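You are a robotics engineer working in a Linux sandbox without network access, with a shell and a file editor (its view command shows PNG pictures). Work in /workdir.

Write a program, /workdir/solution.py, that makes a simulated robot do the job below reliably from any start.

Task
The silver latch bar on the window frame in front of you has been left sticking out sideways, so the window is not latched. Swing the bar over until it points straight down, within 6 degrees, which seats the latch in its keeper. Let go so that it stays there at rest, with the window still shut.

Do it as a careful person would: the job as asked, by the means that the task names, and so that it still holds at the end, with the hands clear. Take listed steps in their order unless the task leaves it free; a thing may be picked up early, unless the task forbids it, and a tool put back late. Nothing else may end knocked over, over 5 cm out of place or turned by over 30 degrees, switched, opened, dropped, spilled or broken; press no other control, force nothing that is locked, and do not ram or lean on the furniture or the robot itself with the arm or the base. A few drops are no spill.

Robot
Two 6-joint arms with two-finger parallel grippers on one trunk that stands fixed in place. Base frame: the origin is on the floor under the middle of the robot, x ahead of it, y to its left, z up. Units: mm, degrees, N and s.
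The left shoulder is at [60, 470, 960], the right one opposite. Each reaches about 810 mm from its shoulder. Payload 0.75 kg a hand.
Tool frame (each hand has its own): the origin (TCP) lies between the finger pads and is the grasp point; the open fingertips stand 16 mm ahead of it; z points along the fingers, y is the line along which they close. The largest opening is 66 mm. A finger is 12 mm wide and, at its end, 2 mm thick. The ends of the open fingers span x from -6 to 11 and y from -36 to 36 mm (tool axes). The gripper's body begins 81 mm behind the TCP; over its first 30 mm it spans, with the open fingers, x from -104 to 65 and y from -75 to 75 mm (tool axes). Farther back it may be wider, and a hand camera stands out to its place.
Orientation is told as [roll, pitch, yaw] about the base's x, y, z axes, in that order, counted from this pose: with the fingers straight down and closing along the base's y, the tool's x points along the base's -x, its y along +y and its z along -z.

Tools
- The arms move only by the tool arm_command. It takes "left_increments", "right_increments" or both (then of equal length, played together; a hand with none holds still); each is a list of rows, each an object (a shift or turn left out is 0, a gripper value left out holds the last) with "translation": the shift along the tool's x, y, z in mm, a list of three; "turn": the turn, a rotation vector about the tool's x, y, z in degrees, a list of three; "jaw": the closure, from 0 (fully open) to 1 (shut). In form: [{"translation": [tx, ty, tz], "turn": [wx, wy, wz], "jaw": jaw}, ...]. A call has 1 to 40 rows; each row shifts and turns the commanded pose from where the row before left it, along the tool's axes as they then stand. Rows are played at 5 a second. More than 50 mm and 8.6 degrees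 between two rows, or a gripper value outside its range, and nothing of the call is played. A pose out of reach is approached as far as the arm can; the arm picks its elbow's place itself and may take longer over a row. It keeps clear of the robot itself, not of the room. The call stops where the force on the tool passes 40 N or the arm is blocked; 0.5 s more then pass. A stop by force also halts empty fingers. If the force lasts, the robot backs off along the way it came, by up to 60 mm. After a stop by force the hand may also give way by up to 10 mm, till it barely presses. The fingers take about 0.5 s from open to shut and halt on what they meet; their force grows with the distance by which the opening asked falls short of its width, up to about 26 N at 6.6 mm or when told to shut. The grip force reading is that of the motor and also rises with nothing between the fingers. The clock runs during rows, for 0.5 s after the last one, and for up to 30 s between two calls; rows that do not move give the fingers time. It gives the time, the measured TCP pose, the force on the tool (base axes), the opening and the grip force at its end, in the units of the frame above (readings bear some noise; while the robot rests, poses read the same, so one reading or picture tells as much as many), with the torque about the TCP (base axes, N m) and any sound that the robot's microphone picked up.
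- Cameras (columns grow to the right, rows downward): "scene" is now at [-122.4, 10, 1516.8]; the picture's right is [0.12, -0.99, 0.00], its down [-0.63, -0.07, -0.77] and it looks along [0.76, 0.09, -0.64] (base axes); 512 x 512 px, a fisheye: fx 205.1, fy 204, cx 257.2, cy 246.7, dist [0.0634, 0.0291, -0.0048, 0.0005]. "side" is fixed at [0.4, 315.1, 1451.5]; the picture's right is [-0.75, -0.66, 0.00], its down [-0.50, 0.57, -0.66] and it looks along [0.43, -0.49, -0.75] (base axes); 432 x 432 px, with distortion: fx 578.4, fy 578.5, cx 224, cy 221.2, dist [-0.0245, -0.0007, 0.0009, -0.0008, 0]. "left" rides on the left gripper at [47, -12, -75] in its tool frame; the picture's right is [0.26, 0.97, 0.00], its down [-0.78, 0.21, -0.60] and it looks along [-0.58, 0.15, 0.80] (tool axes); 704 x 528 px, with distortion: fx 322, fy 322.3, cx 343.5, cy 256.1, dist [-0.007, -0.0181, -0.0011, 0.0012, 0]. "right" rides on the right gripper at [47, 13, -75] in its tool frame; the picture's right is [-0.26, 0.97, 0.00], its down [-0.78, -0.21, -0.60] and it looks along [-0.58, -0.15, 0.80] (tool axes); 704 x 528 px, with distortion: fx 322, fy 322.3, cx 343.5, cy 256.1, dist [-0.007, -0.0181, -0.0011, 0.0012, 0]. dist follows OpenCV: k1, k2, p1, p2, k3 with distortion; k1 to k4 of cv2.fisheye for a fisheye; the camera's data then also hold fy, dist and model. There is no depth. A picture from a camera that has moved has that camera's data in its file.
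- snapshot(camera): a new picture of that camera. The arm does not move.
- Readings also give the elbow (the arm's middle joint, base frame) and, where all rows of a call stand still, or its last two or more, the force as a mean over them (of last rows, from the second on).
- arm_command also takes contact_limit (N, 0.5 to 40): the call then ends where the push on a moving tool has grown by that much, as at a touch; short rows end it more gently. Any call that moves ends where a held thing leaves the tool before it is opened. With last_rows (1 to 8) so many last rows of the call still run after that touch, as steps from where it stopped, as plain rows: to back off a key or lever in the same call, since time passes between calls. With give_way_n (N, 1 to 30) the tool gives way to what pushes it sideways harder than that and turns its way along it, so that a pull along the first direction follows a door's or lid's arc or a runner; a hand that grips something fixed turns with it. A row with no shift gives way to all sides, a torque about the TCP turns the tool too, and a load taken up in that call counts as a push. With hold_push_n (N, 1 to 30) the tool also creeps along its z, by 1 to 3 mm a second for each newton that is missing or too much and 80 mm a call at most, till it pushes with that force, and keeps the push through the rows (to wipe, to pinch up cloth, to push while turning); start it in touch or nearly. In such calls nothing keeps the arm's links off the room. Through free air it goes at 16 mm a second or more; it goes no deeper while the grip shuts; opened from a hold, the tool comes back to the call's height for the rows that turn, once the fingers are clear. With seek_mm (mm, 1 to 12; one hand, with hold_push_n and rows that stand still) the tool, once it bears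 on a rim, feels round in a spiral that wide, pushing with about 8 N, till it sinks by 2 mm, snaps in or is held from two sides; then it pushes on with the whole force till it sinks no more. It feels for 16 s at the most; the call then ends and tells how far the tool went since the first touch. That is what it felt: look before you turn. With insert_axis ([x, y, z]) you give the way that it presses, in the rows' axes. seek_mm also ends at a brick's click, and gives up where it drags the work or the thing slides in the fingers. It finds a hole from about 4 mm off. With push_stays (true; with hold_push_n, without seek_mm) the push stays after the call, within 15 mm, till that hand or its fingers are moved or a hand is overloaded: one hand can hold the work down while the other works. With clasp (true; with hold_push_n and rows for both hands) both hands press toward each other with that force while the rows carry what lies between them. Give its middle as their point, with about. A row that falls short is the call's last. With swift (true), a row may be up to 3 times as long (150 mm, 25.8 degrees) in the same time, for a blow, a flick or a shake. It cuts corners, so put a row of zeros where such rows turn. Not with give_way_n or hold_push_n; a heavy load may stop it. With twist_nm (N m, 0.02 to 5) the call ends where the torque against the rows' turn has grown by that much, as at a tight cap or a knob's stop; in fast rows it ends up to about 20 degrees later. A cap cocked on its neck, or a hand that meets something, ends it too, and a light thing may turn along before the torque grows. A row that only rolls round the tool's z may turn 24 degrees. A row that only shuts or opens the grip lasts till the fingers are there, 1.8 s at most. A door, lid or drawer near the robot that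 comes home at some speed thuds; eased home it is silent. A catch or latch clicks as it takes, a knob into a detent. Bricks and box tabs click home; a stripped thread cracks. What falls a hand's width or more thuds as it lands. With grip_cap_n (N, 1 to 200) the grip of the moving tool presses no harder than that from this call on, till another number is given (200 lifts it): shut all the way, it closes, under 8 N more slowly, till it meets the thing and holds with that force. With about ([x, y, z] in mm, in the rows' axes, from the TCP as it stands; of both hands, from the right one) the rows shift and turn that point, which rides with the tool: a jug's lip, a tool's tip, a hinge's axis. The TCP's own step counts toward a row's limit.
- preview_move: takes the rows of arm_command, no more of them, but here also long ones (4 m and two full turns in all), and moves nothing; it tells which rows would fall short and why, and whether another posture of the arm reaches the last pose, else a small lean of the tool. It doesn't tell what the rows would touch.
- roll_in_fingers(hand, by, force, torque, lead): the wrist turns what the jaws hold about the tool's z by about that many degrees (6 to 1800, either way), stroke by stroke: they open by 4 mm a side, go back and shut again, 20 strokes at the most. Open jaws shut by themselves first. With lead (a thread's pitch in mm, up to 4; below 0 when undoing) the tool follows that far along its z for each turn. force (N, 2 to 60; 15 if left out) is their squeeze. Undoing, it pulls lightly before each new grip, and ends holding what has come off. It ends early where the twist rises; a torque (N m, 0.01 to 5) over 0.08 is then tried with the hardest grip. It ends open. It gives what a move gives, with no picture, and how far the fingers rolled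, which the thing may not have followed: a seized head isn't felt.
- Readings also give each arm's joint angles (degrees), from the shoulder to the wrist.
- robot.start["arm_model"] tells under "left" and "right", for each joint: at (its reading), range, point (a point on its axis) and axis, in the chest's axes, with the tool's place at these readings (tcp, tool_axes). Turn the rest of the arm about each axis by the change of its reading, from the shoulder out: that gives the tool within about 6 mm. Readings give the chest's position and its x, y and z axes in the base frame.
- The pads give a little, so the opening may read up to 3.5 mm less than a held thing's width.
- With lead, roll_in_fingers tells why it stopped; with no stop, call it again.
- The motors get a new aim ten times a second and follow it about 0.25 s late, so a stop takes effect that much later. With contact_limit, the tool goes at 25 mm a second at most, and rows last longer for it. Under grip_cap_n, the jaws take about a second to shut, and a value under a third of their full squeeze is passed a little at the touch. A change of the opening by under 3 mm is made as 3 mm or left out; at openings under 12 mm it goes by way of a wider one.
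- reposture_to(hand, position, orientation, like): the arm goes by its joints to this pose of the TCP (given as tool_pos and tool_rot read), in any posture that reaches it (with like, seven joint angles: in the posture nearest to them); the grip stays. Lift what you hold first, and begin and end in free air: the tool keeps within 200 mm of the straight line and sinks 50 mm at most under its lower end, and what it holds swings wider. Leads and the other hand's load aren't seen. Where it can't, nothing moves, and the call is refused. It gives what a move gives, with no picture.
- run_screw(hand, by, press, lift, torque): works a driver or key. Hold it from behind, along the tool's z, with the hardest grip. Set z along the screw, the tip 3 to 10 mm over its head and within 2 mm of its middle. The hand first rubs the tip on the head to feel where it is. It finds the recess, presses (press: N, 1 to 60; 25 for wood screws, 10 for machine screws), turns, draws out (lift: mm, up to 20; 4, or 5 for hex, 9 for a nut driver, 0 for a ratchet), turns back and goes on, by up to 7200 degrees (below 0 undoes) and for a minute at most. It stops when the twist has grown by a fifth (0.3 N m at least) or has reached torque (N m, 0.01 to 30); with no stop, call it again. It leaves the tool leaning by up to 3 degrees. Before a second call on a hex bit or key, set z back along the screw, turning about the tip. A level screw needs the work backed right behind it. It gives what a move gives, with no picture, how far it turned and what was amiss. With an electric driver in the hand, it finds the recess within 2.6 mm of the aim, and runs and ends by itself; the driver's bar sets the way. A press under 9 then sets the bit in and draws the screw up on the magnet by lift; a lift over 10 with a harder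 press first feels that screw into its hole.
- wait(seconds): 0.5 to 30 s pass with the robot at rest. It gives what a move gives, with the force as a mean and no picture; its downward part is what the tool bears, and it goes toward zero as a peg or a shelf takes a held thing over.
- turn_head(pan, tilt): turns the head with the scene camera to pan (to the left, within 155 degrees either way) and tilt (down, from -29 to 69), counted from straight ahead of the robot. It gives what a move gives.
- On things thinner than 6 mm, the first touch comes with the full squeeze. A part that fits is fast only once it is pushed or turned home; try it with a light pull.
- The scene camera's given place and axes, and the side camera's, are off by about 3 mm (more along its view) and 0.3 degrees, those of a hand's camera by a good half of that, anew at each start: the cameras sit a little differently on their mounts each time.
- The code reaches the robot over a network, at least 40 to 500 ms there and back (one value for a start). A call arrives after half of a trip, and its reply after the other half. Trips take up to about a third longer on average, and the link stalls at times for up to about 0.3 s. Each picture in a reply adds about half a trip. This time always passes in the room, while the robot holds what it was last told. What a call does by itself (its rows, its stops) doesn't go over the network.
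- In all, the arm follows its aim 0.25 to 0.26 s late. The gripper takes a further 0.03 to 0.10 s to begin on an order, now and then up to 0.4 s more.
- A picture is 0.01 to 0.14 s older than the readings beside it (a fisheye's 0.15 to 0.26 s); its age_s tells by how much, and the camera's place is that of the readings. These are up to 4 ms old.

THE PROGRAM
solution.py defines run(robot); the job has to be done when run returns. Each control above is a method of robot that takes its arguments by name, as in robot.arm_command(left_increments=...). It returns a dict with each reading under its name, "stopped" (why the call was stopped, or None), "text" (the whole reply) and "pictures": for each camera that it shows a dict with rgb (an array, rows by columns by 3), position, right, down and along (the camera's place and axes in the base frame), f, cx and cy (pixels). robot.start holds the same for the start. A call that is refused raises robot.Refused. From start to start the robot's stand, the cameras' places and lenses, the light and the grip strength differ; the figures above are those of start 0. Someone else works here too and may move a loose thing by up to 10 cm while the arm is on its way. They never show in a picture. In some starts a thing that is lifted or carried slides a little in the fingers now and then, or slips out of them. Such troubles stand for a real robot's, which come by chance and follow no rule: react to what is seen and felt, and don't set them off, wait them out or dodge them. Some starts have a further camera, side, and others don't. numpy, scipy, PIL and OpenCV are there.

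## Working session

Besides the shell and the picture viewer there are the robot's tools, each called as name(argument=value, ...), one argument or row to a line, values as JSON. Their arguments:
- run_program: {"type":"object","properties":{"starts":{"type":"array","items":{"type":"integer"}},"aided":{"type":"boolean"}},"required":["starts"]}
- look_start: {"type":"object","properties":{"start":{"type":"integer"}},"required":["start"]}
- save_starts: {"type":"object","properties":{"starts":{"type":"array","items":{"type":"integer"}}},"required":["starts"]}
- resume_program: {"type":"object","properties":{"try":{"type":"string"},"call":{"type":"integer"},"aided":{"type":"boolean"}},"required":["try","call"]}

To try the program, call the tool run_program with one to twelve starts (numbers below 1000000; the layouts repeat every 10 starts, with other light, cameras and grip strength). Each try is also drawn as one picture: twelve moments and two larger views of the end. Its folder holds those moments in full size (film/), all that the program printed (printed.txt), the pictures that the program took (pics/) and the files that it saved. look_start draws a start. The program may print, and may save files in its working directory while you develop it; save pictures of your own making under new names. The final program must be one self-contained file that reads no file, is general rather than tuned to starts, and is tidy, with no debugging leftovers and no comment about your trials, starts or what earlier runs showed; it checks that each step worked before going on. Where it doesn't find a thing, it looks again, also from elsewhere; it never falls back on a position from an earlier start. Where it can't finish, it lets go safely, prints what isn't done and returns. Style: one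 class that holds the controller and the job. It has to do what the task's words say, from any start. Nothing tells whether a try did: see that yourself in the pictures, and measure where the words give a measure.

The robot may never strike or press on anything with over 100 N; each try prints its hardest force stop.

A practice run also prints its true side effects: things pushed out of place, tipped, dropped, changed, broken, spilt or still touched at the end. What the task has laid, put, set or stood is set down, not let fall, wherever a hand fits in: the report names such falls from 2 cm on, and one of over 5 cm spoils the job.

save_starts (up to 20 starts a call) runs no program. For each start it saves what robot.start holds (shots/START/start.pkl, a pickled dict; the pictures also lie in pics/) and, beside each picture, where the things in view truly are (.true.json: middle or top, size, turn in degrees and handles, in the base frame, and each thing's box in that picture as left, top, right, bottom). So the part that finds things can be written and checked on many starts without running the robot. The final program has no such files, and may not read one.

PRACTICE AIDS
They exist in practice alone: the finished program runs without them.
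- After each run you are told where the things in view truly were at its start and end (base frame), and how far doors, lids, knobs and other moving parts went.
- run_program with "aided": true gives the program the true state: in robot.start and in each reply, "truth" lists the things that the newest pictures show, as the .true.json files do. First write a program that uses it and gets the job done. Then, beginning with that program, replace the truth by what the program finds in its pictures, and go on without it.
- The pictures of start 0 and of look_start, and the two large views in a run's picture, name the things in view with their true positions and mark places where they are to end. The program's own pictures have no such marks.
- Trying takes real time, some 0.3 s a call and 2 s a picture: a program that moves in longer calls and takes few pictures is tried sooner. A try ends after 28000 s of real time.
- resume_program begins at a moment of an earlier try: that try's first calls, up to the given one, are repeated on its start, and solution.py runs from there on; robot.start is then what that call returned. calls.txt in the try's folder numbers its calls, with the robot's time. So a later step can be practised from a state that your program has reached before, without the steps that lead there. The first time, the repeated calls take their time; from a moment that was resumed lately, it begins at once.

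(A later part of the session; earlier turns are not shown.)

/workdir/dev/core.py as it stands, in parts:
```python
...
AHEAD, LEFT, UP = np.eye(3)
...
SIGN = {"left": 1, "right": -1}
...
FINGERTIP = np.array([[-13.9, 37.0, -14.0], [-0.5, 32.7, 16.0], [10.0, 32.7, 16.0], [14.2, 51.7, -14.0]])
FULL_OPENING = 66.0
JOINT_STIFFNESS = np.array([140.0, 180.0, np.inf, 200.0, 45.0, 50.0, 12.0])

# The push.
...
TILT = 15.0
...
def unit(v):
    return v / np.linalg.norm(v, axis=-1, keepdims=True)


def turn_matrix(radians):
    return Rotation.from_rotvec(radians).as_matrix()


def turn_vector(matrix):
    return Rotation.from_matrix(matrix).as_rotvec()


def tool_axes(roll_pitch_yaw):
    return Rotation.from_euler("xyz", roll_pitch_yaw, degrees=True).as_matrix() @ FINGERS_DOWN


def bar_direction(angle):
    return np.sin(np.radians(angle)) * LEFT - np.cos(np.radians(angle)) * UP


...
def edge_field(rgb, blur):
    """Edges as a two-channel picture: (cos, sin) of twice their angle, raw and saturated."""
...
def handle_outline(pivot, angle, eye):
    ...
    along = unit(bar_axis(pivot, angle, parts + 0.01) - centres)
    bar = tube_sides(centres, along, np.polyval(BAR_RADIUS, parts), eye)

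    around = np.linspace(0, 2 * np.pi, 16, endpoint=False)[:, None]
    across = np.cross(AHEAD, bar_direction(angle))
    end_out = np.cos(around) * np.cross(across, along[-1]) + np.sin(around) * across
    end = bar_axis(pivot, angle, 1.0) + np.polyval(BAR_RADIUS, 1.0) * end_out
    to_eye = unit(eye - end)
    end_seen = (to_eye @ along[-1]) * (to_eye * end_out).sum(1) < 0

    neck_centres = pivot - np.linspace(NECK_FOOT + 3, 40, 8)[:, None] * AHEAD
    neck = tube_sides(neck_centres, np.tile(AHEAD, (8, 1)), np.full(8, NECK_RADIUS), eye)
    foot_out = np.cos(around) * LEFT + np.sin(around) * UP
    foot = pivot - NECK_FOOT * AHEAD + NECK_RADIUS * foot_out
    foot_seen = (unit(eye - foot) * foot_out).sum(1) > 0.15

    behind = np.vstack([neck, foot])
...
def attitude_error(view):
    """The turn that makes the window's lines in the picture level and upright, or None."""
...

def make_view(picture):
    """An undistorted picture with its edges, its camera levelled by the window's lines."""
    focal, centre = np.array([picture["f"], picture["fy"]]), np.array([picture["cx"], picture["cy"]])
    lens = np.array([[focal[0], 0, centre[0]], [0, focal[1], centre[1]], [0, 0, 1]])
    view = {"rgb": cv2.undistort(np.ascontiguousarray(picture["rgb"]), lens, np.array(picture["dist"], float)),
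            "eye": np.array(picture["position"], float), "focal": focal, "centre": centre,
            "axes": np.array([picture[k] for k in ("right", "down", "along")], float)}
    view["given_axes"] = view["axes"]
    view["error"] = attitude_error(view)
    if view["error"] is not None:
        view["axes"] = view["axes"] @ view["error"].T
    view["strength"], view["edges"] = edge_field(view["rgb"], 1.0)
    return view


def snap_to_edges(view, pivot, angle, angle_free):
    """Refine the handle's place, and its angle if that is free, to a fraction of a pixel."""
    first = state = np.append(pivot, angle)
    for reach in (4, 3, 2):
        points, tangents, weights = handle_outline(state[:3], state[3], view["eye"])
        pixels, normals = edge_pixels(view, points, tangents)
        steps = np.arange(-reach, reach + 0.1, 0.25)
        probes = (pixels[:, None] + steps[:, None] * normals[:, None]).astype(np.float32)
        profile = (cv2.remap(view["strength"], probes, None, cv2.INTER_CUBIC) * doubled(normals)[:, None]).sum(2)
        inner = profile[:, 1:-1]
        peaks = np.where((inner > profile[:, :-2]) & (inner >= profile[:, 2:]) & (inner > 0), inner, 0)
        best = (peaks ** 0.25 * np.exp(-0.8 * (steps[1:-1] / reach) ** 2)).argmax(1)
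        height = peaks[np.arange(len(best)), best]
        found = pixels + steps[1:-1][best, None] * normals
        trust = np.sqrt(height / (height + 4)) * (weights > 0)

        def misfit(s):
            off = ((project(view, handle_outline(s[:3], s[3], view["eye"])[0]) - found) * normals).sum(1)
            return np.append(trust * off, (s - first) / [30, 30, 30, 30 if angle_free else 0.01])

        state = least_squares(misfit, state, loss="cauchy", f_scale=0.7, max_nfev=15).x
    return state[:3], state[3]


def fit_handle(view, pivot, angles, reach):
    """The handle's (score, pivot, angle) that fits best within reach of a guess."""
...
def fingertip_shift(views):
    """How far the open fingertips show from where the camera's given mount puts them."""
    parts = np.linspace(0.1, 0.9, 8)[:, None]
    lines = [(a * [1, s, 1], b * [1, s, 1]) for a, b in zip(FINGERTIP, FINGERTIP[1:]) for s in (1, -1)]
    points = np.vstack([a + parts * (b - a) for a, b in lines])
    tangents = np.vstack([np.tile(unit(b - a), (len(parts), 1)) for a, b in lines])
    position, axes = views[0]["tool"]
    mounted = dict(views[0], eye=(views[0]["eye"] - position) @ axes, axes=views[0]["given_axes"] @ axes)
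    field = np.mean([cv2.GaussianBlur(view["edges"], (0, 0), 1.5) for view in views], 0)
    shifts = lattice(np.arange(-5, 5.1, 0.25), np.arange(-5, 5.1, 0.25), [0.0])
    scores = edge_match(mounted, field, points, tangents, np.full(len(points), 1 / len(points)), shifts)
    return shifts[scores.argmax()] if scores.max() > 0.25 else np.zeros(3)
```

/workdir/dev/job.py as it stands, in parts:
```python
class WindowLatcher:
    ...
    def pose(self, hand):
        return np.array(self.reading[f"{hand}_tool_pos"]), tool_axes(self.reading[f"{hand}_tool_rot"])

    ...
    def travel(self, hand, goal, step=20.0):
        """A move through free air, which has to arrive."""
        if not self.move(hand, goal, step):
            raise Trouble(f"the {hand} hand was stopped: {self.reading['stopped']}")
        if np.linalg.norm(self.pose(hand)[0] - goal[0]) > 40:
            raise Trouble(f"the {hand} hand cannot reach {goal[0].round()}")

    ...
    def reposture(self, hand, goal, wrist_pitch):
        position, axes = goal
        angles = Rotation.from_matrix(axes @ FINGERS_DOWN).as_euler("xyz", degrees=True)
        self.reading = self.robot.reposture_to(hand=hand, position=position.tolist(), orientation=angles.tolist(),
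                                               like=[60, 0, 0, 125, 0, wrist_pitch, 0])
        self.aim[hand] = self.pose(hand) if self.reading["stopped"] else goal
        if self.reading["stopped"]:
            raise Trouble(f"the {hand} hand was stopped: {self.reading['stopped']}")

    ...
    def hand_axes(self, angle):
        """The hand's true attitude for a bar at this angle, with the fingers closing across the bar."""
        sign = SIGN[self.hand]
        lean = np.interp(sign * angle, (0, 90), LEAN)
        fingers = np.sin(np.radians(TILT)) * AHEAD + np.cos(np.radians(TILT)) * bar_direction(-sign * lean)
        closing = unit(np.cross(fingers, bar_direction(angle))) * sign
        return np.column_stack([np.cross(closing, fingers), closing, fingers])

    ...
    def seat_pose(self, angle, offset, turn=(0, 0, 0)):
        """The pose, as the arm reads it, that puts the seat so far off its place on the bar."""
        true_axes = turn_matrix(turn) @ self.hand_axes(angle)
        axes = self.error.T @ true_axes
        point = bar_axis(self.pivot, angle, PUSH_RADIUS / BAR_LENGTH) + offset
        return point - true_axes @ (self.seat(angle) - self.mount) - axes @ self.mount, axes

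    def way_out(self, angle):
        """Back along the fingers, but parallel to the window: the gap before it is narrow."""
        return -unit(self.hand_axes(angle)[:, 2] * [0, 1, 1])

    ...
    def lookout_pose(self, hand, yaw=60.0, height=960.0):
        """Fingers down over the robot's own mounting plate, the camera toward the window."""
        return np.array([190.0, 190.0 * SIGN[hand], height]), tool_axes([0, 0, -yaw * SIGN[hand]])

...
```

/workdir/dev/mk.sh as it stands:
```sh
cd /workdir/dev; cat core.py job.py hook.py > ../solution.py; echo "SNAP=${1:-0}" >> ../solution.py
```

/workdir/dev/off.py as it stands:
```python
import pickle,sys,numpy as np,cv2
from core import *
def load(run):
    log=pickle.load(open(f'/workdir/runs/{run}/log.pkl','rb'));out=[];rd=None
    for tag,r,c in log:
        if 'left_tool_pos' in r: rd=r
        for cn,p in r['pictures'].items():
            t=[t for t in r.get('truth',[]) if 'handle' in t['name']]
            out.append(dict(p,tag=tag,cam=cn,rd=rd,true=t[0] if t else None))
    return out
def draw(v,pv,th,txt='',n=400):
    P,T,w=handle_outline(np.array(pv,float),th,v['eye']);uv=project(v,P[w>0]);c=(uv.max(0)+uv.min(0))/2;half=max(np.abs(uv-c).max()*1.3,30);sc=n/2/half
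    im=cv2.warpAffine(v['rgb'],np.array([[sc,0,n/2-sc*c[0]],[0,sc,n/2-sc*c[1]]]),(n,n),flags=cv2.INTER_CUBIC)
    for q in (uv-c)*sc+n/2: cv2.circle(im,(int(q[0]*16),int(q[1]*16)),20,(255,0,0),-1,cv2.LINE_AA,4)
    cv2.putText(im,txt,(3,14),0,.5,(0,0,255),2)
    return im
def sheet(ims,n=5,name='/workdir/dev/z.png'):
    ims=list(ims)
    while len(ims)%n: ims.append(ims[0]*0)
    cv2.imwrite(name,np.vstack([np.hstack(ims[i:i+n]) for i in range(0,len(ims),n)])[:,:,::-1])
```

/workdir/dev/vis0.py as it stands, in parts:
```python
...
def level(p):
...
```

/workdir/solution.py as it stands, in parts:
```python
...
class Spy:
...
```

```bash
cd /workdir/dev; python3 - <<'E'
s=open('core.py').read()
s=s.replace('''FULL_OPENING = 66.0
''','''FULL_OPENING = 66.0
WRIST = np.array([0.0, 0.0, -199.7])
''')
open('core.py','w').write(s)
s=open('job.py').read()
s=s.replace("like=[60, 0, 0, 125, 0, wrist_pitch, 0]","like=[55, 5, 0, 130, 0, wrist_pitch, 0]")
open('job.py','w').write(s)
E
cat > collect.py <<'E'

def run(robot):
    spy=Spy(robot);j=WindowLatcher(spy)
    try:
        for h in SIGN: j.travel(h,j.lookout_pose(h))
        for h in SIGN: spy.snapshot(camera=h)
        t=[t for t in spy.truth if 'handle' in t['name']][0]
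        j.hand='left';j.pivot=np.array(t['pivot']);j.angle=90.
        j.reposture('left',(np.array([240.,130,915]),j.hand_axes(45)*1 if 0 else AX(55)),-30)
        print(j.reading['left_joint angles'])
        out=j.way_out(90)
        for off in (out*140-60*AHEAD+20*UP,out*110-30*AHEAD,out*80,out*50):
            p,a=j.seat_pose(90,off);j.travel('left',(p-j.lag,a));j.lag=j.pose('left')[0]-j.aim['left'][0]
            print(j.reading['left_joint angles'],j.lag.round(1));spy.snapshot(camera='left')
    finally: pickle.dump(spy.log,open('log.pkl','wb'))
def AX(lean):
    f=np.sin(np.radians(TILT))*AHEAD+np.cos(np.radians(TILT))*bar_direction(-lean);c=unit(np.cross(f,LEFT));return np.c_[np.cross(c,f),c,f]
E
./mk.sh; cat collect.py >> ../solution.py
```

```text
bash: ./mk.sh: Permission denied
```

run_program(
  starts=[3,4,5,6,7,8,9,10,11,12,13,14],
  aided=true,
)

```text
start 3: the program ran to its end; ended at 19 s after 13 calls; force stops 0; side effects: none; picture: runs/005_start3/film.png
truly, at the start (base frame, mm): left window handle middle [379.0, -33.0, 768.0], turned to 90.0 degrees (shut 0.0, open 90.0); left window sash middle [455.0, 370.0, 1165.0], turned to 0.0 degrees (shut 0.0, open 80.0)
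truly, at the end (base frame, mm): left window handle middle [379.0, -33.0, 768.0], turned to 90.0 degrees (shut 0.0, open 90.0)
truly, parts that move: left window handle turns from 0 (shut) to 90 (open) degrees: 90 at the start, 90 to 90 on the way, 90 at the end; left window sash turns from 0 (shut) to 80 (open) degrees: 0 at the start, 0 to 0 on the way, 0 at the end
[55.0, -3.7, 0.0, 146.1, -39.9, -21.9, -2.7]
[44.8, -0.6, 0.0, 136.9, -90.1, -17.8, 43.8] [-4.2  3.1 -5. ]
[43.9, 11.1, 0.0, 130.2, -76.7, -18.4, 28.8] [-5.8  3.9 -4.4]
[42.9, 19.6, 0.0, 122.0, -76.9, -19.1, 28.3] [-4.8  2.7 -3.6]
[44.9, 24.8, 0.0, 119.3, -67.5, -19.1, 20.0] [-3.9  5.  -4.5]

start 4: the program ran to its end; ended at 15 s after 13 calls; force stops 0; side effects: none; picture: runs/005_start4/film.png
truly, at the start (base frame, mm): left window handle middle [329.0, 17.0, 768.0], turned to 90.0 degrees (shut 0.0, open 90.0); left window sash middle [405.0, 420.0, 1165.0], turned to 0.0 degrees (shut 0.0, open 80.0)
truly, at the end (base frame, mm): left window handle middle [329.0, 17.0, 768.0], turned to 90.0 degrees (shut 0.0, open 90.0)
truly, parts that move: left window handle turns from 0 (shut) to 90 (open) degrees: 90 at the start, 90 to 90 on the way, 90 at the end; left window sash turns from 0 (shut) to 80 (open) degrees: 0 at the start, 0 to 0 on the way, 0 at the end
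[54.9, -3.8, 0.0, 145.8, -40.9, -21.7, -1.7]
[44.7, -11.6, 0.0, 150.0, -85.7, -17.7, 38.9] [-1.9  1.6 -8.3]
[43.5, 0.3, 0.0, 145.1, -65.7, -20.0, 16.5] [-3.9  3.9 -4. ]
[42.4, 10.7, 0.0, 137.9, -60.1, -22.0, 9.8] [-4.3  4.3 -3.3]
[45.4, 17.0, 0.0, 134.7, -49.0, -22.4, 0.7] [-3.   4.3 -3.7]

start 5: the program ran to its end; ended at 20 s after 13 calls; force stops 0; side effects: none; picture: runs/005_start5/film.png
truly, at the start (base frame, mm): left window handle middle [329.0, -33.0, 768.0], turned to 90.0 degrees (shut 0.0, open 90.0); left window sash middle [405.0, 370.0, 1165.0], turned to 0.0 degrees (shut 0.0, open 80.0)
truly, at the end (base frame, mm): left window handle middle [329.0, -33.0, 768.0], turned to 90.0 degrees (shut 0.0, open 90.0)
truly, parts that move: left window handle turns from 0 (shut) to 90 (open) degrees: 90 at the start, 90 to 90 on the way, 90 at the end; left window sash turns from 0 (shut) to 80 (open) degrees: 0 at the start, 0 to 0 on the way, 0 at the end
[55.0, -4.0, 0.0, 145.9, -41.6, -21.3, -1.0]
[53.4, -4.2, 0.0, 143.2, -77.5, -12.4, 37.4] [ -4.9   3.9 -15.1]
[50.8, 4.9, 0.0, 136.5, -66.7, -14.5, 23.5] [-3.7  4.3 -3.7]
[49.1, 15.5, 0.0, 129.6, -58.3, -17.2, 13.5] [-2.5  3.4 -3.8]
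[51.4, 21.2, 0.0, 126.6, -46.8, -17.6, 3.6] [-0.9  4.9 -5.3]

start 6: the program ran to its end; ended at 15 s after 13 calls; force stops 0; side effects: none; picture: runs/005_start6/film.png
truly, at the start (base frame, mm): left window handle middle [379.0, -33.0, 768.0], turned to 90.0 degrees (shut 0.0, open 90.0); left window sash middle [455.0, 370.0, 1165.0], turned to 0.0 degrees (shut 0.0, open 80.0)
truly, at the end (base frame, mm): left window handle middle [379.0, -33.0, 768.0], turned to 90.0 degrees (shut 0.0, open 90.0); left window sash middle [455.0, 370.0, 1165.0], turned to 0.0 degrees (shut 0.0, open 80.0)
truly, parts that move: left window handle turns from 0 (shut) to 90 (open) degrees: 90 at the start, 90 to 90 on the way, 90 at the end; left window sash turns from 0 (shut) to 80 (open) degrees: 0 at the start, 0 to 0 on the way, 0 at the end
[55.0, -3.9, 0.0, 145.9, -40.2, -21.6, -2.0]
[44.8, -0.3, 0.0, 136.9, -89.4, -17.7, 42.9] [-3.3  3.  -5.8]
[43.9, 10.8, 0.0, 130.3, -77.8, -18.3, 29.9] [-5.5  4.8 -4.4]
[42.9, 19.9, 0.0, 121.7, -77.4, -19.1, 28.7] [-4.1  3.3 -4.9]
[45.1, 24.7, 0.0, 119.0, -68.8, -18.6, 21.5] [-3.3  4.3 -4.9]

start 7: the program ran to its end; ended at 14 s after 13 calls; force stops 0; side effects: none; picture: runs/005_start7/film.png
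truly, at the start (base frame, mm): left window handle middle [329.0, 17.0, 768.0], turned to 90.0 degrees (shut 0.0, open 90.0); left window sash middle [405.0, 420.0, 1165.0], turned to -0.0 degrees (shut 0.0, open 80.0)
truly, at the end (base frame, mm): left window handle middle [329.0, 17.0, 768.0], turned to 90.0 degrees (shut 0.0, open 90.0)
truly, parts that move: left window handle turns from 0 (shut) to 90 (open) degrees: 90 at the start, 90 to 90 on the way, 90 at the end; left window sash turns from 0 (shut) to 80 (open) degrees: -0 at the start, -0 to -0 on the way, -0 at the end
[55.0, -3.9, 0.0, 146.2, -39.0, -22.1, -3.5]
[45.0, -11.9, 0.0, 149.8, -86.9, -17.5, 40.6] [-2.3  0.9 -6.8]
[43.3, 0.3, 0.0, 145.3, -66.0, -20.2, 16.5] [-5.   4.1 -2.7]
[42.5, 10.7, 0.0, 137.7, -60.7, -21.9, 10.3] [-5.8  3.7 -1.8]
[44.8, 17.1, 0.0, 134.8, -49.9, -22.8, 1.0] [-3.3  6.  -3.2]

start 8: the program ran to its end; ended at 14 s after 13 calls; force stops 0; side effects: none; picture: runs/005_start8/film.png
truly, at the start (base frame, mm): left window handle middle [329.0, -33.0, 768.0], turned to 90.0 degrees (shut 0.0, open 90.0); left window sash middle [405.0, 370.0, 1165.0], turned to 0.0 degrees (shut 0.0, open 80.0)
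truly, at the end (base frame, mm): left window handle middle [329.0, -33.0, 768.0], turned to 90.0 degrees (shut 0.0, open 90.0)
truly, parts that move: left window handle turns from 0 (shut) to 90 (open) degrees: 90 at the start, 90 to 90 on the way, 90 at the end; left window sash turns from 0 (shut) to 80 (open) degrees: 0 at the start, 0 to 0 on the way, 0 at the end
[55.0, -3.8, 0.0, 146.1, -40.9, -21.8, -1.6]
[53.6, -4.6, 0.0, 143.3, -78.5, -12.0, 38.6] [ -5.2   4.4 -13.5]
[50.8, 5.4, 0.0, 136.4, -65.6, -14.6, 22.8] [-4.2  4.4 -5. ]
[49.3, 15.3, 0.0, 129.9, -58.0, -17.0, 13.6] [-4.9  3.9 -5.8]
[51.1, 20.8, 0.0, 126.4, -48.7, -17.2, 5.8] [-2.   5.6 -5.3]

start 9: the program ran to its end; ended at 15 s after 13 calls; force stops 0; side effects: none; picture: runs/005_start9/film.png
truly, at the start (base frame, mm): left window handle middle [379.0, -33.0, 768.0], turned to 90.0 degrees (shut 0.0, open 90.0); left window sash middle [455.0, 370.0, 1165.0], turned to 0.0 degrees (shut 0.0, open 80.0)
truly, at the end (base frame, mm): left window handle middle [379.0, -33.0, 768.0], turned to 90.0 degrees (shut 0.0, open 90.0)
truly, parts that move: left window handle turns from 0 (shut) to 90 (open) degrees: 90 at the start, 90 to 90 on the way, 90 at the end; left window sash turns from 0 (shut) to 80 (open) degrees: 0 at the start, 0 to 0 on the way, 0 at the end
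[54.9, -3.7, 0.0, 146.0, -39.5, -21.9, -2.9]
[45.2, -0.6, 0.0, 136.8, -90.4, -17.6, 44.3] [-5.   1.5 -4.3]
[43.4, 11.2, 0.0, 130.4, -76.6, -18.9, 28.0] [-5.9  4.3 -4.7]
[42.7, 19.9, 0.0, 121.9, -76.8, -19.4, 27.9] [-4.1  3.6 -5.4]
[45.0, 24.7, 0.0, 118.9, -68.8, -18.8, 21.3] [-2.3  4.4 -4.8]

start 10: the program ran to its end; ended at 18 s after 13 calls; force stops 0; side effects: none; picture: runs/005_start10/film.png
truly, at the start (base frame, mm): left window handle middle [379.0, -33.0, 768.0], turned to 90.0 degrees (shut 0.0, open 90.0); left window sash middle [455.0, 370.0, 1165.0], turned to 0.0 degrees (shut 0.0, open 80.0)
truly, at the end (base frame, mm): left window handle middle [379.0, -33.0, 768.0], turned to 90.0 degrees (shut 0.0, open 90.0)
truly, parts that move: left window handle turns from 0 (shut) to 90 (open) degrees: 90 at the start, 90 to 90 on the way, 90 at the end; left window sash turns from 0 (shut) to 80 (open) degrees: 0 at the start, 0 to 0 on the way, 0 at the end
[55.1, -3.9, 0.0, 146.0, -39.8, -21.7, -2.7]
[44.8, -0.6, 0.0, 136.6, -91.6, -17.9, 45.2] [-4.2  2.4 -4.4]
[43.5, 11.7, 0.0, 129.6, -77.6, -18.9, 29.0] [-3.2  2.9 -5.4]
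[42.7, 19.5, 0.0, 122.5, -76.6, -19.5, 27.5] [-3.8  4.4 -6.1]
[45.1, 24.6, 0.0, 119.1, -68.7, -18.7, 21.4] [-3.6  5.1 -5.3]

start 11: the program ran to its end; ended at 14 s after 13 calls; force stops 0; side effects: none; picture: runs/005_start11/film.png
truly, at the start (base frame, mm): left window handle middle [329.0, 17.0, 768.0], turned to 90.0 degrees (shut 0.0, open 90.0); left window sash middle [405.0, 420.0, 1165.0], turned to 0.0 degrees (shut 0.0, open 80.0)
truly, at the end (base frame, mm): left window handle middle [329.0, 17.0, 768.0], turned to 90.0 degrees (shut 0.0, open 90.0)
truly, parts that move: left window handle turns from 0 (shut) to 90 (open) degrees: 90 at the start, 90 to 90 on the way, 90 at the end; left window sash turns from 0 (shut) to 80 (open) degrees: 0 at the start, 0 to 0 on the way, 0 at the end
[55.2, -3.8, 0.0, 146.0, -39.6, -21.7, -2.6]
[44.9, -11.7, 0.0, 149.4, -86.2, -17.6, 39.8] [-0.  -1.2 -5. ]
[43.4, 0.5, 0.0, 146.2, -63.0, -20.7, 13.6] [-5.4  4.4 -4.5]
[42.2, 11.1, 0.0, 137.8, -60.1, -22.3, 9.6] [-5.1  5.1 -5.3]
[45.1, 16.8, 0.0, 134.9, -49.8, -22.5, 1.2] [-3.5  6.8 -5.5]

start 12: the program ran to its end; ended at 14 s after 13 calls; force stops 0; side effects: none; picture: runs/005_start12/film.png
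truly, at the start (base frame, mm): left window handle middle [329.0, -33.0, 768.0], turned to 90.0 degrees (shut 0.0, open 90.0); left window sash middle [405.0, 370.0, 1165.0], turned to 0.0 degrees (shut 0.0, open 80.0)
truly, at the end (base frame, mm): left window handle middle [329.0, -33.0, 768.0], turned to 90.0 degrees (shut 0.0, open 90.0); left window sash middle [405.0, 370.0, 1165.0], turned to 0.0 degrees (shut 0.0, open 80.0)
truly, parts that move: left window handle turns from 0 (shut) to 90 (open) degrees: 90 at the start, 90 to 90 on the way, 90 at the end; left window sash turns from 0 (shut) to 80 (open) degrees: 0 at the start, 0 to 0 on the way, 0 at the end
[55.1, -3.9, 0.0, 146.0, -39.6, -21.5, -2.7]
[53.3, -4.4, 0.0, 143.3, -79.0, -12.1, 38.5] [ -4.5   5.  -15.4]
[51.2, 4.9, 0.0, 136.5, -66.0, -14.2, 23.4] [-4.9  4.6 -4.6]
[49.1, 15.5, 0.0, 129.9, -57.8, -17.1, 13.3] [-4.7  4.9 -5.6]
[51.5, 20.9, 0.0, 126.6, -47.7, -17.2, 4.8] [-3.7  6.  -5.9]

start 13: the program ran to its end; ended at 14 s after 13 calls; force stops 0; side effects: none; picture: runs/005_start13/film.png
truly, at the start (base frame, mm): left window handle middle [379.0, -33.0, 768.0], turned to 90.0 degrees (shut 0.0, open 90.0); left window sash middle [455.0, 370.0, 1165.0], turned to 0.0 degrees (shut 0.0, open 80.0)
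truly, at the end (base frame, mm): left window handle middle [379.0, -33.0, 768.0], turned to 90.0 degrees (shut 0.0, open 90.0)
truly, parts that move: left window handle turns from 0 (shut) to 90 (open) degrees: 90 at the start, 90 to 90 on the way, 90 at the end; left window sash turns from 0 (shut) to 80 (open) degrees: 0 at the start, 0 to 0 on the way, 0 at the end
[55.0, -3.7, 0.0, 146.1, -39.0, -21.8, -3.5]
[44.9, -0.4, 0.0, 136.6, -90.4, -17.6, 44.2] [-3.3  2.  -4.9]
[43.7, 11.2, 0.0, 130.3, -76.6, -18.6, 28.5] [-4.6  4.1 -5.7]
[43.2, 19.8, 0.0, 121.9, -76.6, -19.0, 28.1] [-4.9  1.9 -6. ]
[45.0, 24.8, 0.0, 119.0, -68.5, -18.9, 21.2] [-3.9  2.7 -6.1]

start 14: the program ran to its end; ended at 15 s after 13 calls; force stops 0; side effects: none; picture: runs/005_start14/film.png
truly, at the start (base frame, mm): left window handle middle [329.0, 17.0, 768.0], turned to 90.0 degrees (shut 0.0, open 90.0); left window sash middle [405.0, 420.0, 1165.0], turned to 0.0 degrees (shut 0.0, open 80.0)
truly, at the end (base frame, mm): left window handle middle [329.0, 17.0, 768.0], turned to 90.0 degrees (shut 0.0, open 90.0)
truly, parts that move: left window handle turns from 0 (shut) to 90 (open) degrees: 90 at the start, 90 to 90 on the way, 90 at the end; left window sash turns from 0 (shut) to 80 (open) degrees: 0 at the start, 0 to 0 on the way, 0 at the end
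[55.2, -3.8, 0.0, 146.2, -38.7, -21.8, -3.3]
[45.0, -11.3, 0.0, 149.3, -87.2, -17.6, 40.9] [-0.6 -1.  -7.5]
[43.3, 0.2, 0.0, 145.6, -65.6, -20.2, 16.2] [-4.3  3.9 -4.3]
[42.4, 10.8, 0.0, 137.6, -60.8, -21.7, 10.6] [-3.7  3.8 -3.8]
[45.1, 16.9, 0.0, 134.9, -49.9, -22.6, 1.4] [-2.3  5.3 -4.2]
```

```bash
cd /workdir/dev; chmod +x mk.sh; nproc; cat > t3.py <<'E'
from off import *
import glob
ims=[]
for s in (3,4,5,6,7,8):
    P=load(f'005_start{s}')
    for p in P:
        ims.append(cv2.resize(p['rgb'],None,fx=.47,fy=.47,interpolation=cv2.INTER_AREA))
sheet(ims,6)
E
python3 t3.py
```

```text
2
```

View /workdir/dev/z.png

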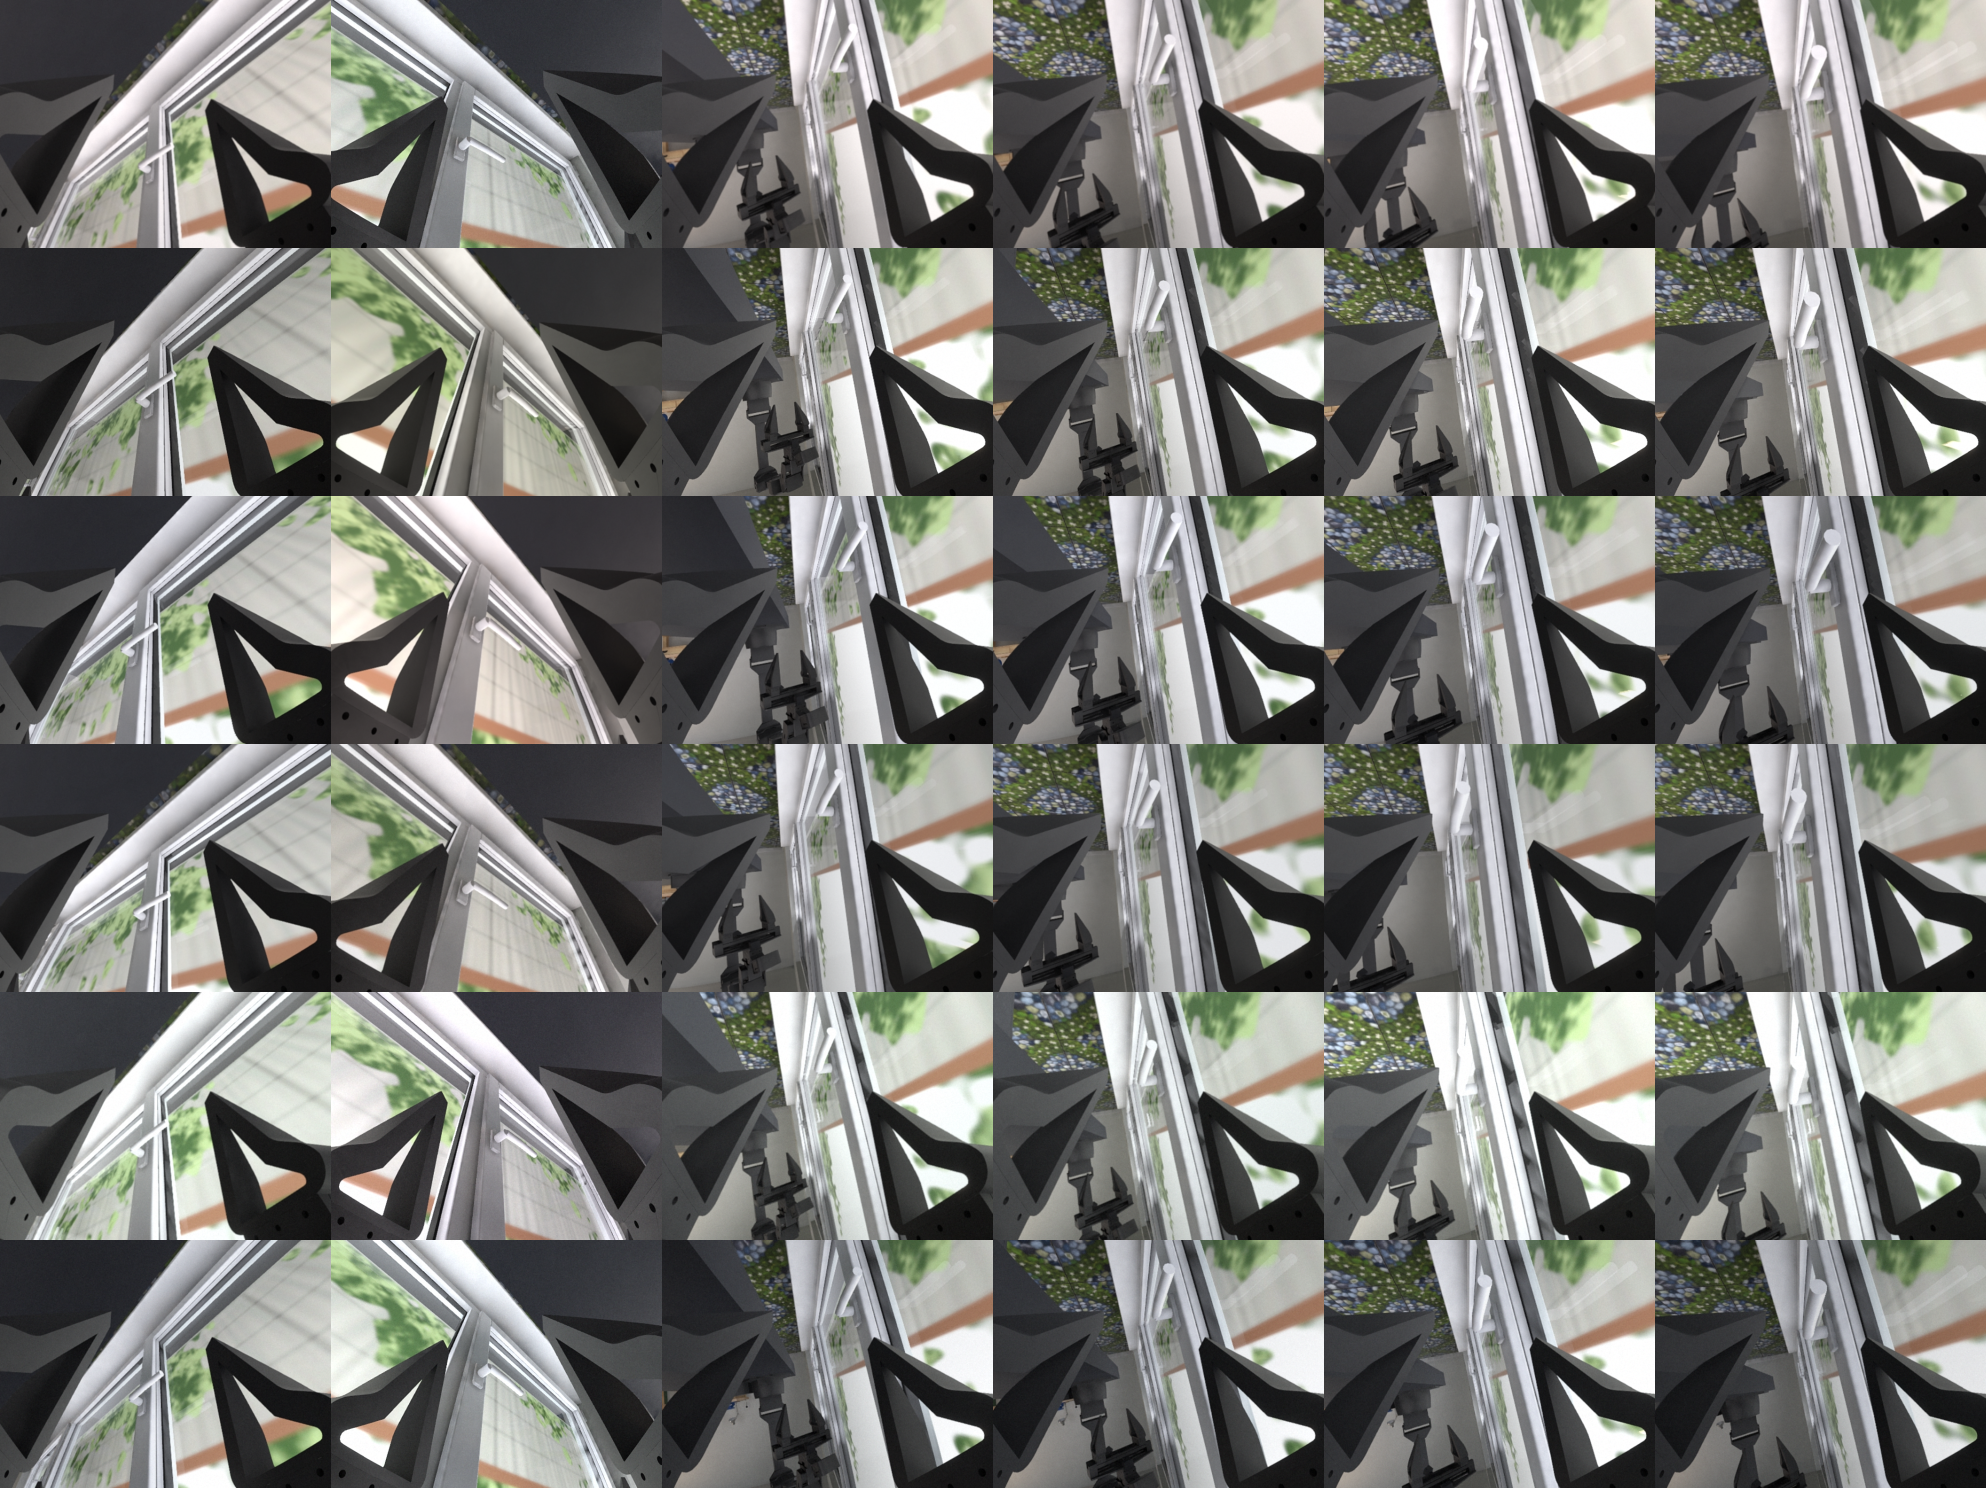

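```bash
cd /workdir/dev; python3 - <<'E'
s=open('core.py').read()
s=s.replace("end_seen = (to_eye @ along[-1]) * (to_eye * end_out).sum(1) < 0","end_seen = (to_eye @ along[-1] > 0.1) | ((to_eye * end_out).sum(1) > 0)")
a=s.index("def make_view");b=s.index("def snap_to_edges")
s=s[:a]+'''def make_view(picture, tool):
    """An undistorted picture with its edges; the hand is turned about its wrist till the window is level."""
    focal, centre = np.array([picture["f"], picture["fy"]]), np.array([picture["cx"], picture["cy"]])
    lens = np.array([[focal[0], 0, centre[0]], [0, focal[1], centre[1]], [0, 0, 1]])
    view = {"rgb": cv2.undistort(np.ascontiguousarray(picture["rgb"]), lens, np.array(picture["dist"], float)),
            "eye": np.array(picture["position"], float), "focal": focal, "centre": centre,
            "axes": np.array([picture[k] for k in ("right", "down", "along")], float)}
    position, axes = tool
    view["mount"] = {"eye": (view["eye"] - position) @ axes, "axes": view["axes"] @ axes}
    view["error"] = attitude_error(view)
    if view["error"] is not None:
        wrist = position + axes @ WRIST
        view["eye"] = wrist + view["error"] @ (view["eye"] - wrist)
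        view["axes"] = view["axes"] @ view["error"].T
    view["strength"], view["edges"] = edge_field(view["rgb"], 1.0)
    return view


'''+s[b:]
s=s.replace('''    position, axes = views[0]["tool"]
    mounted = dict(views[0], eye=(views[0]["eye"] - position) @ axes, axes=views[0]["given_axes"] @ axes)
''','''    mounted = dict(views[0], **views[0]["mount"])
''')
open('core.py','w').write(s)
E
cat >> off.py <<'E'
def view(p):
    h=p['cam'];r=p['rd'];return make_view(p,(np.array(r[h+'_tool_pos']),tool_axes(r[h+'_tool_rot'])))
np.set_printoptions(suppress=True,linewidth=200)
def deg(E): return np.degrees(turn_vector(E)).round(1) if E is not None else None
E
cat > t4.py <<'E'
from off import *
import time
from multiprocessing import Pool
def one(s):
    out=[];ims=[]
    for p in load(f'005_start{s}'):
        v=view(p);pv=np.array(p['true']['pivot'])
        sc,q,a=fit_handle(v,pv,[90],40)
        out.append('%d %-8s %.2f %s %s'%(s,p['tag'],sc,(q-pv).round(1),deg(v['error'])));ims.append(draw(v,q,90,'%d %s %.2f'%(s,p['tag'],sc),320))
    return out,ims
if __name__=='__main__':
    R=Pool(2).map(one,range(3,15))
    for o,_ in R: print('\n'.join(o))
    sheet(sum([r[1] for r in R[:6]],[]),6);sheet(sum([r[1] for r in R[6:]],[]),6,'z2.png')
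E
time OMP_NUM_THREADS=1 python3 t4.py
```

```text
3 3_left   0.61 [11.5 -6.4 -3.3] [-1.  -1.2 -0. ]
3 4_right  0.80 [ 4.7  3.2 -3.8] [ 2.9  1.6 -2.5]
3 7_left   0.75 [ 9.1 -7.3 -1.5] [-0.6  0.6 -1.1]
3 9_left   0.81 [ 8.5 -6.8 -0.9] [-0.9  0.5 -1. ]
3 11_left  0.75 [ 8.1 -6.7 -0.3] [-0.9  0.4 -1.1]
3 13_left  0.76 [ 7.5 -6.2  0.2] [-1.   0.3 -1.1]
4 3_left   0.67 [ 7.6 -2.9 -2.8] [-0.6 -0.4  0.5]
4 4_right  0.67 [ 6.7 -1.  -1.4] [-1.9 -1.8  1.2]
4 7_left   0.64 [ 7.7 -3.  -2.8] [-0.5  0.7  0.3]
4 9_left   0.84 [ 6.2 -2.7 -1.7] [-0.6  0.5  0.3]
4 11_left  0.72 [ 5.7 -3.1 -0.5] [-0.8  0.5  0.1]
4 13_left  0.75 [ 5.1 -2.5 -1.2] [-0.7  0.4  0.2]
5 3_left   0.61 [15.   3.  -7.1] [-0.8 -2.9  2.3]
5 4_right  0.79 [ 7.9 -5.8  3.9] [ 0.1 -2.6  1.9]
5 7_left   0.69 [13.3  3.1 -2.9] [-1.2  1.4 -0.8]
5 9_left   0.69 [ 22.4 -29.6 -17. ] [-1.5  1.5 -0.8]
5 11_left  0.78 [14.1  4.4 -2.2] [-1.4  1.6 -0.6]
5 13_left  0.80 [13.4  5.1 -0.5] [-1.9  1.4 -0.8]
6 3_left   0.61 [ -3.3 -10.3  -0.4] [-1.4  2.1  3.8]
6 4_right  0.77 [ 7.4 -1.1 -1.6] [ 0.9 -0.7 -0.6]
6 7_left   0.79 [ -1.1 -10.3  -3. ] [-2.2  3.1  4. ]
6 9_left   0.81 [ -2.  -10.2  -3. ] [-2.1  2.8  4.3]
6 11_left  0.46 [-26.7 -43.9 -16.4] [-1.6  3.  -0. ]
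6 13_left  0.46 [-29.  -33.9 -10.3] [-1.6  2.9 -0.1]
7 3_left   0.46 [-3.4 -5.  -6.8] [ 2.5  0.5 -0.1]
7 4_right  0.78 [ 4.2  1.7 -3.7] [ 0.  -0.  -1.3]
7 7_left   0.72 [-3.7 -8.8 -1.8] [ 1.4 -1.2  1.4]
7 9_left   0.75 [-7.1 -9.3 -0.8] [ 1.9 -0.7  0.3]
7 11_left  0.47 [-6.4 -8.9 -2.2] [ 2.1 -0.5  0.4]
7 13_left  0.72 [ -1.  -55.9 -14.9] [ 2.4 -0.2  0.2]
8 3_left   0.70 [ 9.2  0.3 -2. ] [-0.2 -2.1 -3.7]
8 4_right  0.77 [ 7.7 -1.9 -1.4] [ 0.2 -1.5  1.5]
8 7_left   0.75 [ 7.8  1.  -2.3] [ 0.6 -2.2 -4.2]
8 9_left   0.78 [ 7.3  1.6 -2.1] [ 0.5 -2.2 -4.1]
8 11_left  0.70 [10.9  1.8 -2.6] [ 0.5 -2.3 -3.3]
8 13_left  0.57 [ 27.7 -20.4 -10.8] [ 0.6 -2.3 -0.9]
9 3_left   0.53 [ 1.9 -0.1 -0. ] [ 2.1 -1.6 -0.8]
9 4_right  0.75 [ 2.9 -6.6  1.2] [-1.9 -1.1  1.7]
9 7_left   0.69 [ 1.9 -1.4 -0.5] [ 1.6 -1.1 -1.1]
9 9_left   0.78 [ 0.4 -0.4  0.1] [ 1.7 -0.7 -1.5]
9 11_left  0.72 [  5.4 -51.3 -16.3] [ 1.6 -0.8 -1.9]
9 13_left  0.70 [  7.3 -47.9 -14.2] [ 1.7 -0.7 -1.8]
10 3_left   0.58 [ 0.5 -0.2 -4.5] [ 2.4 -1.8 -1.8]
10 4_right  0.75 [-7.1  1.5 -2.5] [-1.9  2.3  1. ]
10 7_left   0.82 [-0.3 -1.  -5.2] [ 2.  -2.1 -1.8]
10 9_left   0.83 [-0.5  0.5 -3.9] [ 2.1 -1.7 -2. ]
10 11_left  0.68 [-0.8  1.4 -3. ] [ 2.  -1.7 -2. ]
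10 13_left  0.51 [  7.7 -46.8 -20.7] [ 2.1 -1.6 -2.1]
11 3_left   0.74 [16.9 -2.3 -2.5] [-2.7 -2.5  0.9]
11 4_right  0.75 [-9.3  9.7 -3. ] [ 1.4  4.5 -1.6]
11 7_left   0.70 [15.7 -2.6 -2.8] [-1.9  2.6 -2.4]
11 9_left   0.70 [15.3 -2.7 -2.9] [-2.8  1.4 -1.8]
11 11_left  0.84 [14.7 -2.6 -2.4] [-3.   1.3 -1.6]
11 13_left  0.82 [14.2 -1.8 -1.9] [-3.2  0.8 -1.3]
12 3_left   0.68 [ 3.1 -9.3 -7.6] [-2.1  1.6  0.9]
12 4_right  0.73 [-9.1  2.1 -1. ] [-1.4  1.7 -4. ]
12 7_left   0.74 [ 4.3 -8.4 -4.6] [-2.   1.   1.8]
12 9_left   0.77 [ 3.2 -8.5 -3.6] [-2.1  0.7  1.8]
12 11_left  0.68 [ 12.3 -51.8 -20.1] [-1.9  0.5  2.6]
12 13_left  0.68 [ 2.9 -8.6 -4.8] [-1.8  0.5  2.2]
13 3_left   0.63 [ 9.  -4.  -2.8] [-0.9 -1.1  0.4]
13 4_right  0.79 [ 5.8  4.4 -5.4] [ 3.1  1.7 -2.6]
13 7_left   0.75 [ 7.3 -4.2 -3.2] [-0.5  0.9 -0.8]
13 9_left   0.81 [ 7.3 -2.5 -2.7] [-0.7  0.7 -0.7]
13 11_left  0.70 [ 7.9 -3.1 -2.2] [-0.8  0.7 -0.5]
13 13_left  0.76 [ 6.2 -2.6 -2.2] [-0.7  0.6 -0.8]
14 3_left   0.64 [ 6.1 -6.7 -4.5] [-0.7 -0.4  0.6]
14 4_right  0.67 [ 4.9  0.8 -4.4] [-2.1 -1.6  1.2]
14 7_left   0.79 [ 4.7 -7.3 -2.5] [-0.8  0.6  0.3]
14 9_left   0.84 [ 4.1 -6.7 -2.4] [-0.8  0.5  0.3]
14 11_left  0.68 [ 3.4 -7.2 -1.7] [-1.   0.4  0.1]
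14 13_left  0.72 [ 3.6 -6.4 -1.5] [-0.9  0.3  0.2]
real	0m15.474s
user	0m23.770s
sys	0m0.805s
```

```bash
cd /workdir/dev; cat > t5.py <<'E'
from off import *
import cam
M=cam.load(0)['arm_model']['left']
def jac(q,point):
    turned,moved=np.eye(3),np.array([0,0,960.]);sp=[];sh=[]
    for axis,on,was,now in zip(np.array(M['axis']),np.array(M['point']),M['at'],q):
        sp.append(turned@axis);sh.append(np.cross(sp[-1],point-turned@on-moved))
        j=turn_matrix(axis*np.radians(now-was));turned,moved=turned@j,moved+turned@(on-j@on)
    return np.array(sh).T,np.array(sp).T
if __name__=='__main__':
  for s in range(3,15):
    A=[];b=[];W=[];PV=[];g=None
    for p in load(f'005_start{s}'):
        if p['cam']!='left': continue
        v=view(p);pv=np.array(p['true']['pivot']);r=p['rd']
        sc,q,a=fit_handle(v,pv if g is None else g,[90],25 if g is None else 8);g=q
        w=np.array(r['left_tool_pos'])+tool_axes(r['left_tool_rot'])@WRIST
        sh,sp=jac(r['left_joint angles'],w);A.append(sp);b.append(np.degrees(turn_vector(v['error'])));W.append(sh);PV.append(q-pv)
    A=np.array(A);b=np.array(b);sig=np.array([1,1,1,1,2.5,2.5,2.5])
    n=3;d=np.linalg.lstsq(np.vstack([A[:n].reshape(-1,7)/.2,np.diag(1/sig)]),np.r_[b[:n].ravel()/.2,np.zeros(7)],rcond=None)[0]
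    print(s,'d',d.round(1),'res',*(b-A@d).round(1));print('      pv',*np.round(PV,1),'| corr',*(np.array(PV)+np.array(W)@np.radians(d)).round(1)[[0,2,4]])
E
OMP_NUM_THREADS=1 python3 t5.py
```

```text
3 d [ 0.2 -0.1 -0.  -0.1 -0.6 -1.2  0.6] res [-0.  -0.1 -0.1] [0.  0.  0.1] [-0.   0.1  0.1] [-0.  0. -0.] [-0.1 -0.  -0.1]
      pv [11.5 -6.6 -3.4] [ 9.2 -7.3 -1.6] [ 8.5 -6.8 -0.9] [ 8.1 -6.7 -0.3] [ 7.5 -6.2  0.2] | corr [10.3 -7.  -2.5] [ 7.8 -7.9 -0.2] [ 6.7 -7.5  1. ]
4 d [-0.  -0.  -0.  -0.   0.  -0.5  0.6] res [-0.1 -0.1 -0.2] [0.  0.1 0.1] [0. 0. 0.] [-0.1  0.  -0.1] [ 0.   0.  -0.2]
      pv [ 7.5 -2.8 -2.7] [ 7.7 -3.  -2.8] [ 6.1 -2.6 -1.6] [ 5.7 -3.1 -0.5] [ 5.1 -2.6 -1.2] | corr [ 7.7 -2.7 -2.3] [ 6.4 -2.6 -1.3] [ 5.4 -2.6 -0.9]
5 d [ 0.3 -0.2  0.  -0.2 -2.4 -1.6  3.4] res [0.1 0.  0.1] [-0.1 -0.1 -0. ] [-0.   0.1 -0.1] [0.2 0.3 0.1] [ 0.   0.3 -0.2]
      pv [15.1  2.9 -7.2] [13.3  3.1 -2.9] [13.5  3.2 -2.4] [14.1  4.4 -2.3] [13.4  5.1 -0.5] | corr [13.6  2.6 -5.2] [12.9  1.9 -0.9] [12.7  3.5  1.1]
6 d [-0.5 -0.1 -0.  -0.1  2.8 -0.2  2.5] res [-0.  -0.1 -0.1] [0.  0.1 0. ] [ 0.  -0.   0.1] [ 0.6  0.2 -4.2] [ 0.5  0.1 -4.4]
      pv [ -3.4 -10.2  -0.4] [ -1.1 -10.2  -3. ] [ -2.  -10.3  -3. ] [-12.5 -12.8  -5.7] [-18.9 -12.7  -4.4] | corr [-1.1 -9.1  0.3] [-0.1 -8.7 -2.5] [-16.6 -10.8  -3.8]
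7 d [ 0.6 -0.1 -0.  -0.1 -0.6  2.6  0.6] res [0.1 0.1 0.1] [-0.   0.1  0.3] [-0.2 -0.1 -0.4] [-0.  -0.1 -0.1] [ 0.1 -0.2 -0. ]
      pv [-3.2 -5.3 -7.1] [-3.7 -8.7 -1.7] [-7.1 -9.4 -0.8] [-6.4 -8.8 -2.1] [-6.3 -7.7 -2. ] | corr [-6.2 -6.4 -5.7] [ -8.4 -11.4   0.1] [ -7.9 -10.2  -1. ]
8 d [ 0.6 -0.1  0.  -0.1 -1.9 -0.9 -2.3] res [ 0.  -0.1 -0.1] [0. 0. 0.] [-0.   0.   0.1] [0.1 0.  0.9] [0.3 0.1 3.2]
      pv [ 9.1  0.4 -1.9] [ 7.7  1.1 -2.2] [ 7.3  1.5 -2.1] [10.8  1.9 -2.6] [19.1  4.8 -3.5] | corr [ 6.  -0.9 -1.1] [ 5.2 -0.6 -1.5] [16.6  2.4 -2.8]
9 d [ 0.7  0.1  0.   0.1 -2.5  1.1  0.9] res [ 0.1 -0.  -0. ] [-0.1  0.   0.1] [-0.   0.  -0.1] [-0.1 -0.  -0.5] [-0.  -0.  -0.3]
      pv [1.8 0.1 0.2] [ 1.9 -1.4 -0.6] [ 0.5 -0.5  0. ] [-0.1 -0.8  0.2] [ 0.5  0.2 -0.1] | corr [-1.8 -1.7 -0.5] [-2.4 -3.2 -0.5] [-3.  -2.9 -0.7]
10 d [ 0.7 -0.   0.  -0.  -2.7  1.3 -0.1] res [ 0.1 -0.  -0. ] [-0.1  0.  -0. ] [-0.   0.   0.1] [-0.2 -0.1  0. ] [-0.1 -0.1  0.1]
      pv [ 0.6 -0.3 -4.5] [-0.4 -0.8 -5.1] [-0.4  0.4 -4. ] [-0.8  1.4 -3. ] [-0.4  1.6 -2.8] | corr [-2.7 -1.9 -4.5] [-2.9 -2.2 -4. ] [-3.3 -1.4 -2.8]
11 d [ 0.2  0.1  0.   0.1 -1.1 -3.7  1.5] res [-0.  -0.1 -0.1] [-0.1  0.1  0.1] [ 0.1 -0.1 -0. ] [0.1 0.  0.1] [ 0.1 -0.   0.1]
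      pv [16.9 -2.3 -2.5] [15.6 -2.5 -2.8] [15.3 -2.7 -2.9] [14.7 -2.6 -2.4] [14.3 -1.9 -1.9] | corr [16.2 -2.8 -3.8] [14.6 -2.8 -3.7] [13.3 -2.  -2.9]
12 d [ 0.1 -0.5 -0.  -0.5  2.5 -0.3  0.1] res [ 0. -0. -0.] [0.  0.  0.1] [-0.1 -0.1 -0. ] [ 0.1 -0.   0.7] [ 0.1 -0.1  0.2]
      pv [ 3.  -9.3 -7.5] [ 4.3 -8.2 -4.5] [ 3.1 -8.2 -3.4] [ 5.3 -8.3 -4.7] [ 2.9 -8.5 -4.8] | corr [ 2.3 -8.8 -2.3] [ 3.8 -9.7  0.7] [  3.9 -10.5  -0.5]
13 d [-0.   0.  -0.   0.  -0.6 -1.3  0.7] res [-0.  -0.1 -0.1] [-0.  0.  0.] [0.1 0.  0.1] [-0.   0.   0.3] [ 0.1  0.1 -0. ]
      pv [ 9.  -4.  -2.9] [ 7.3 -4.2 -3.2] [ 7.3 -2.6 -2.8] [ 7.8 -3.1 -2.1] [ 6.3 -2.6 -2.2] | corr [ 9.1 -4.  -3.1] [ 7.3 -2.5 -3. ] [ 6.3 -2.5 -2.5]
14 d [ 0.3 -0.2  0.  -0.2  0.  -0.4  1. ] res [ 0.  -0.1 -0.1] [-0.1  0.1  0.1] [ 0. -0.  0.] [-0.1 -0.  -0.1] [-0.  -0.1 -0.1]
      pv [ 6.1 -6.6 -4.4] [ 4.7 -7.2 -2.5] [ 4.1 -6.6 -2.3] [ 3.4 -7.1 -1.6] [ 3.6 -6.3 -1.4] | corr [ 4.4 -7.1 -2.2] [ 3.7 -8.  -0.8] [ 3.1 -8.1  0.1]
```

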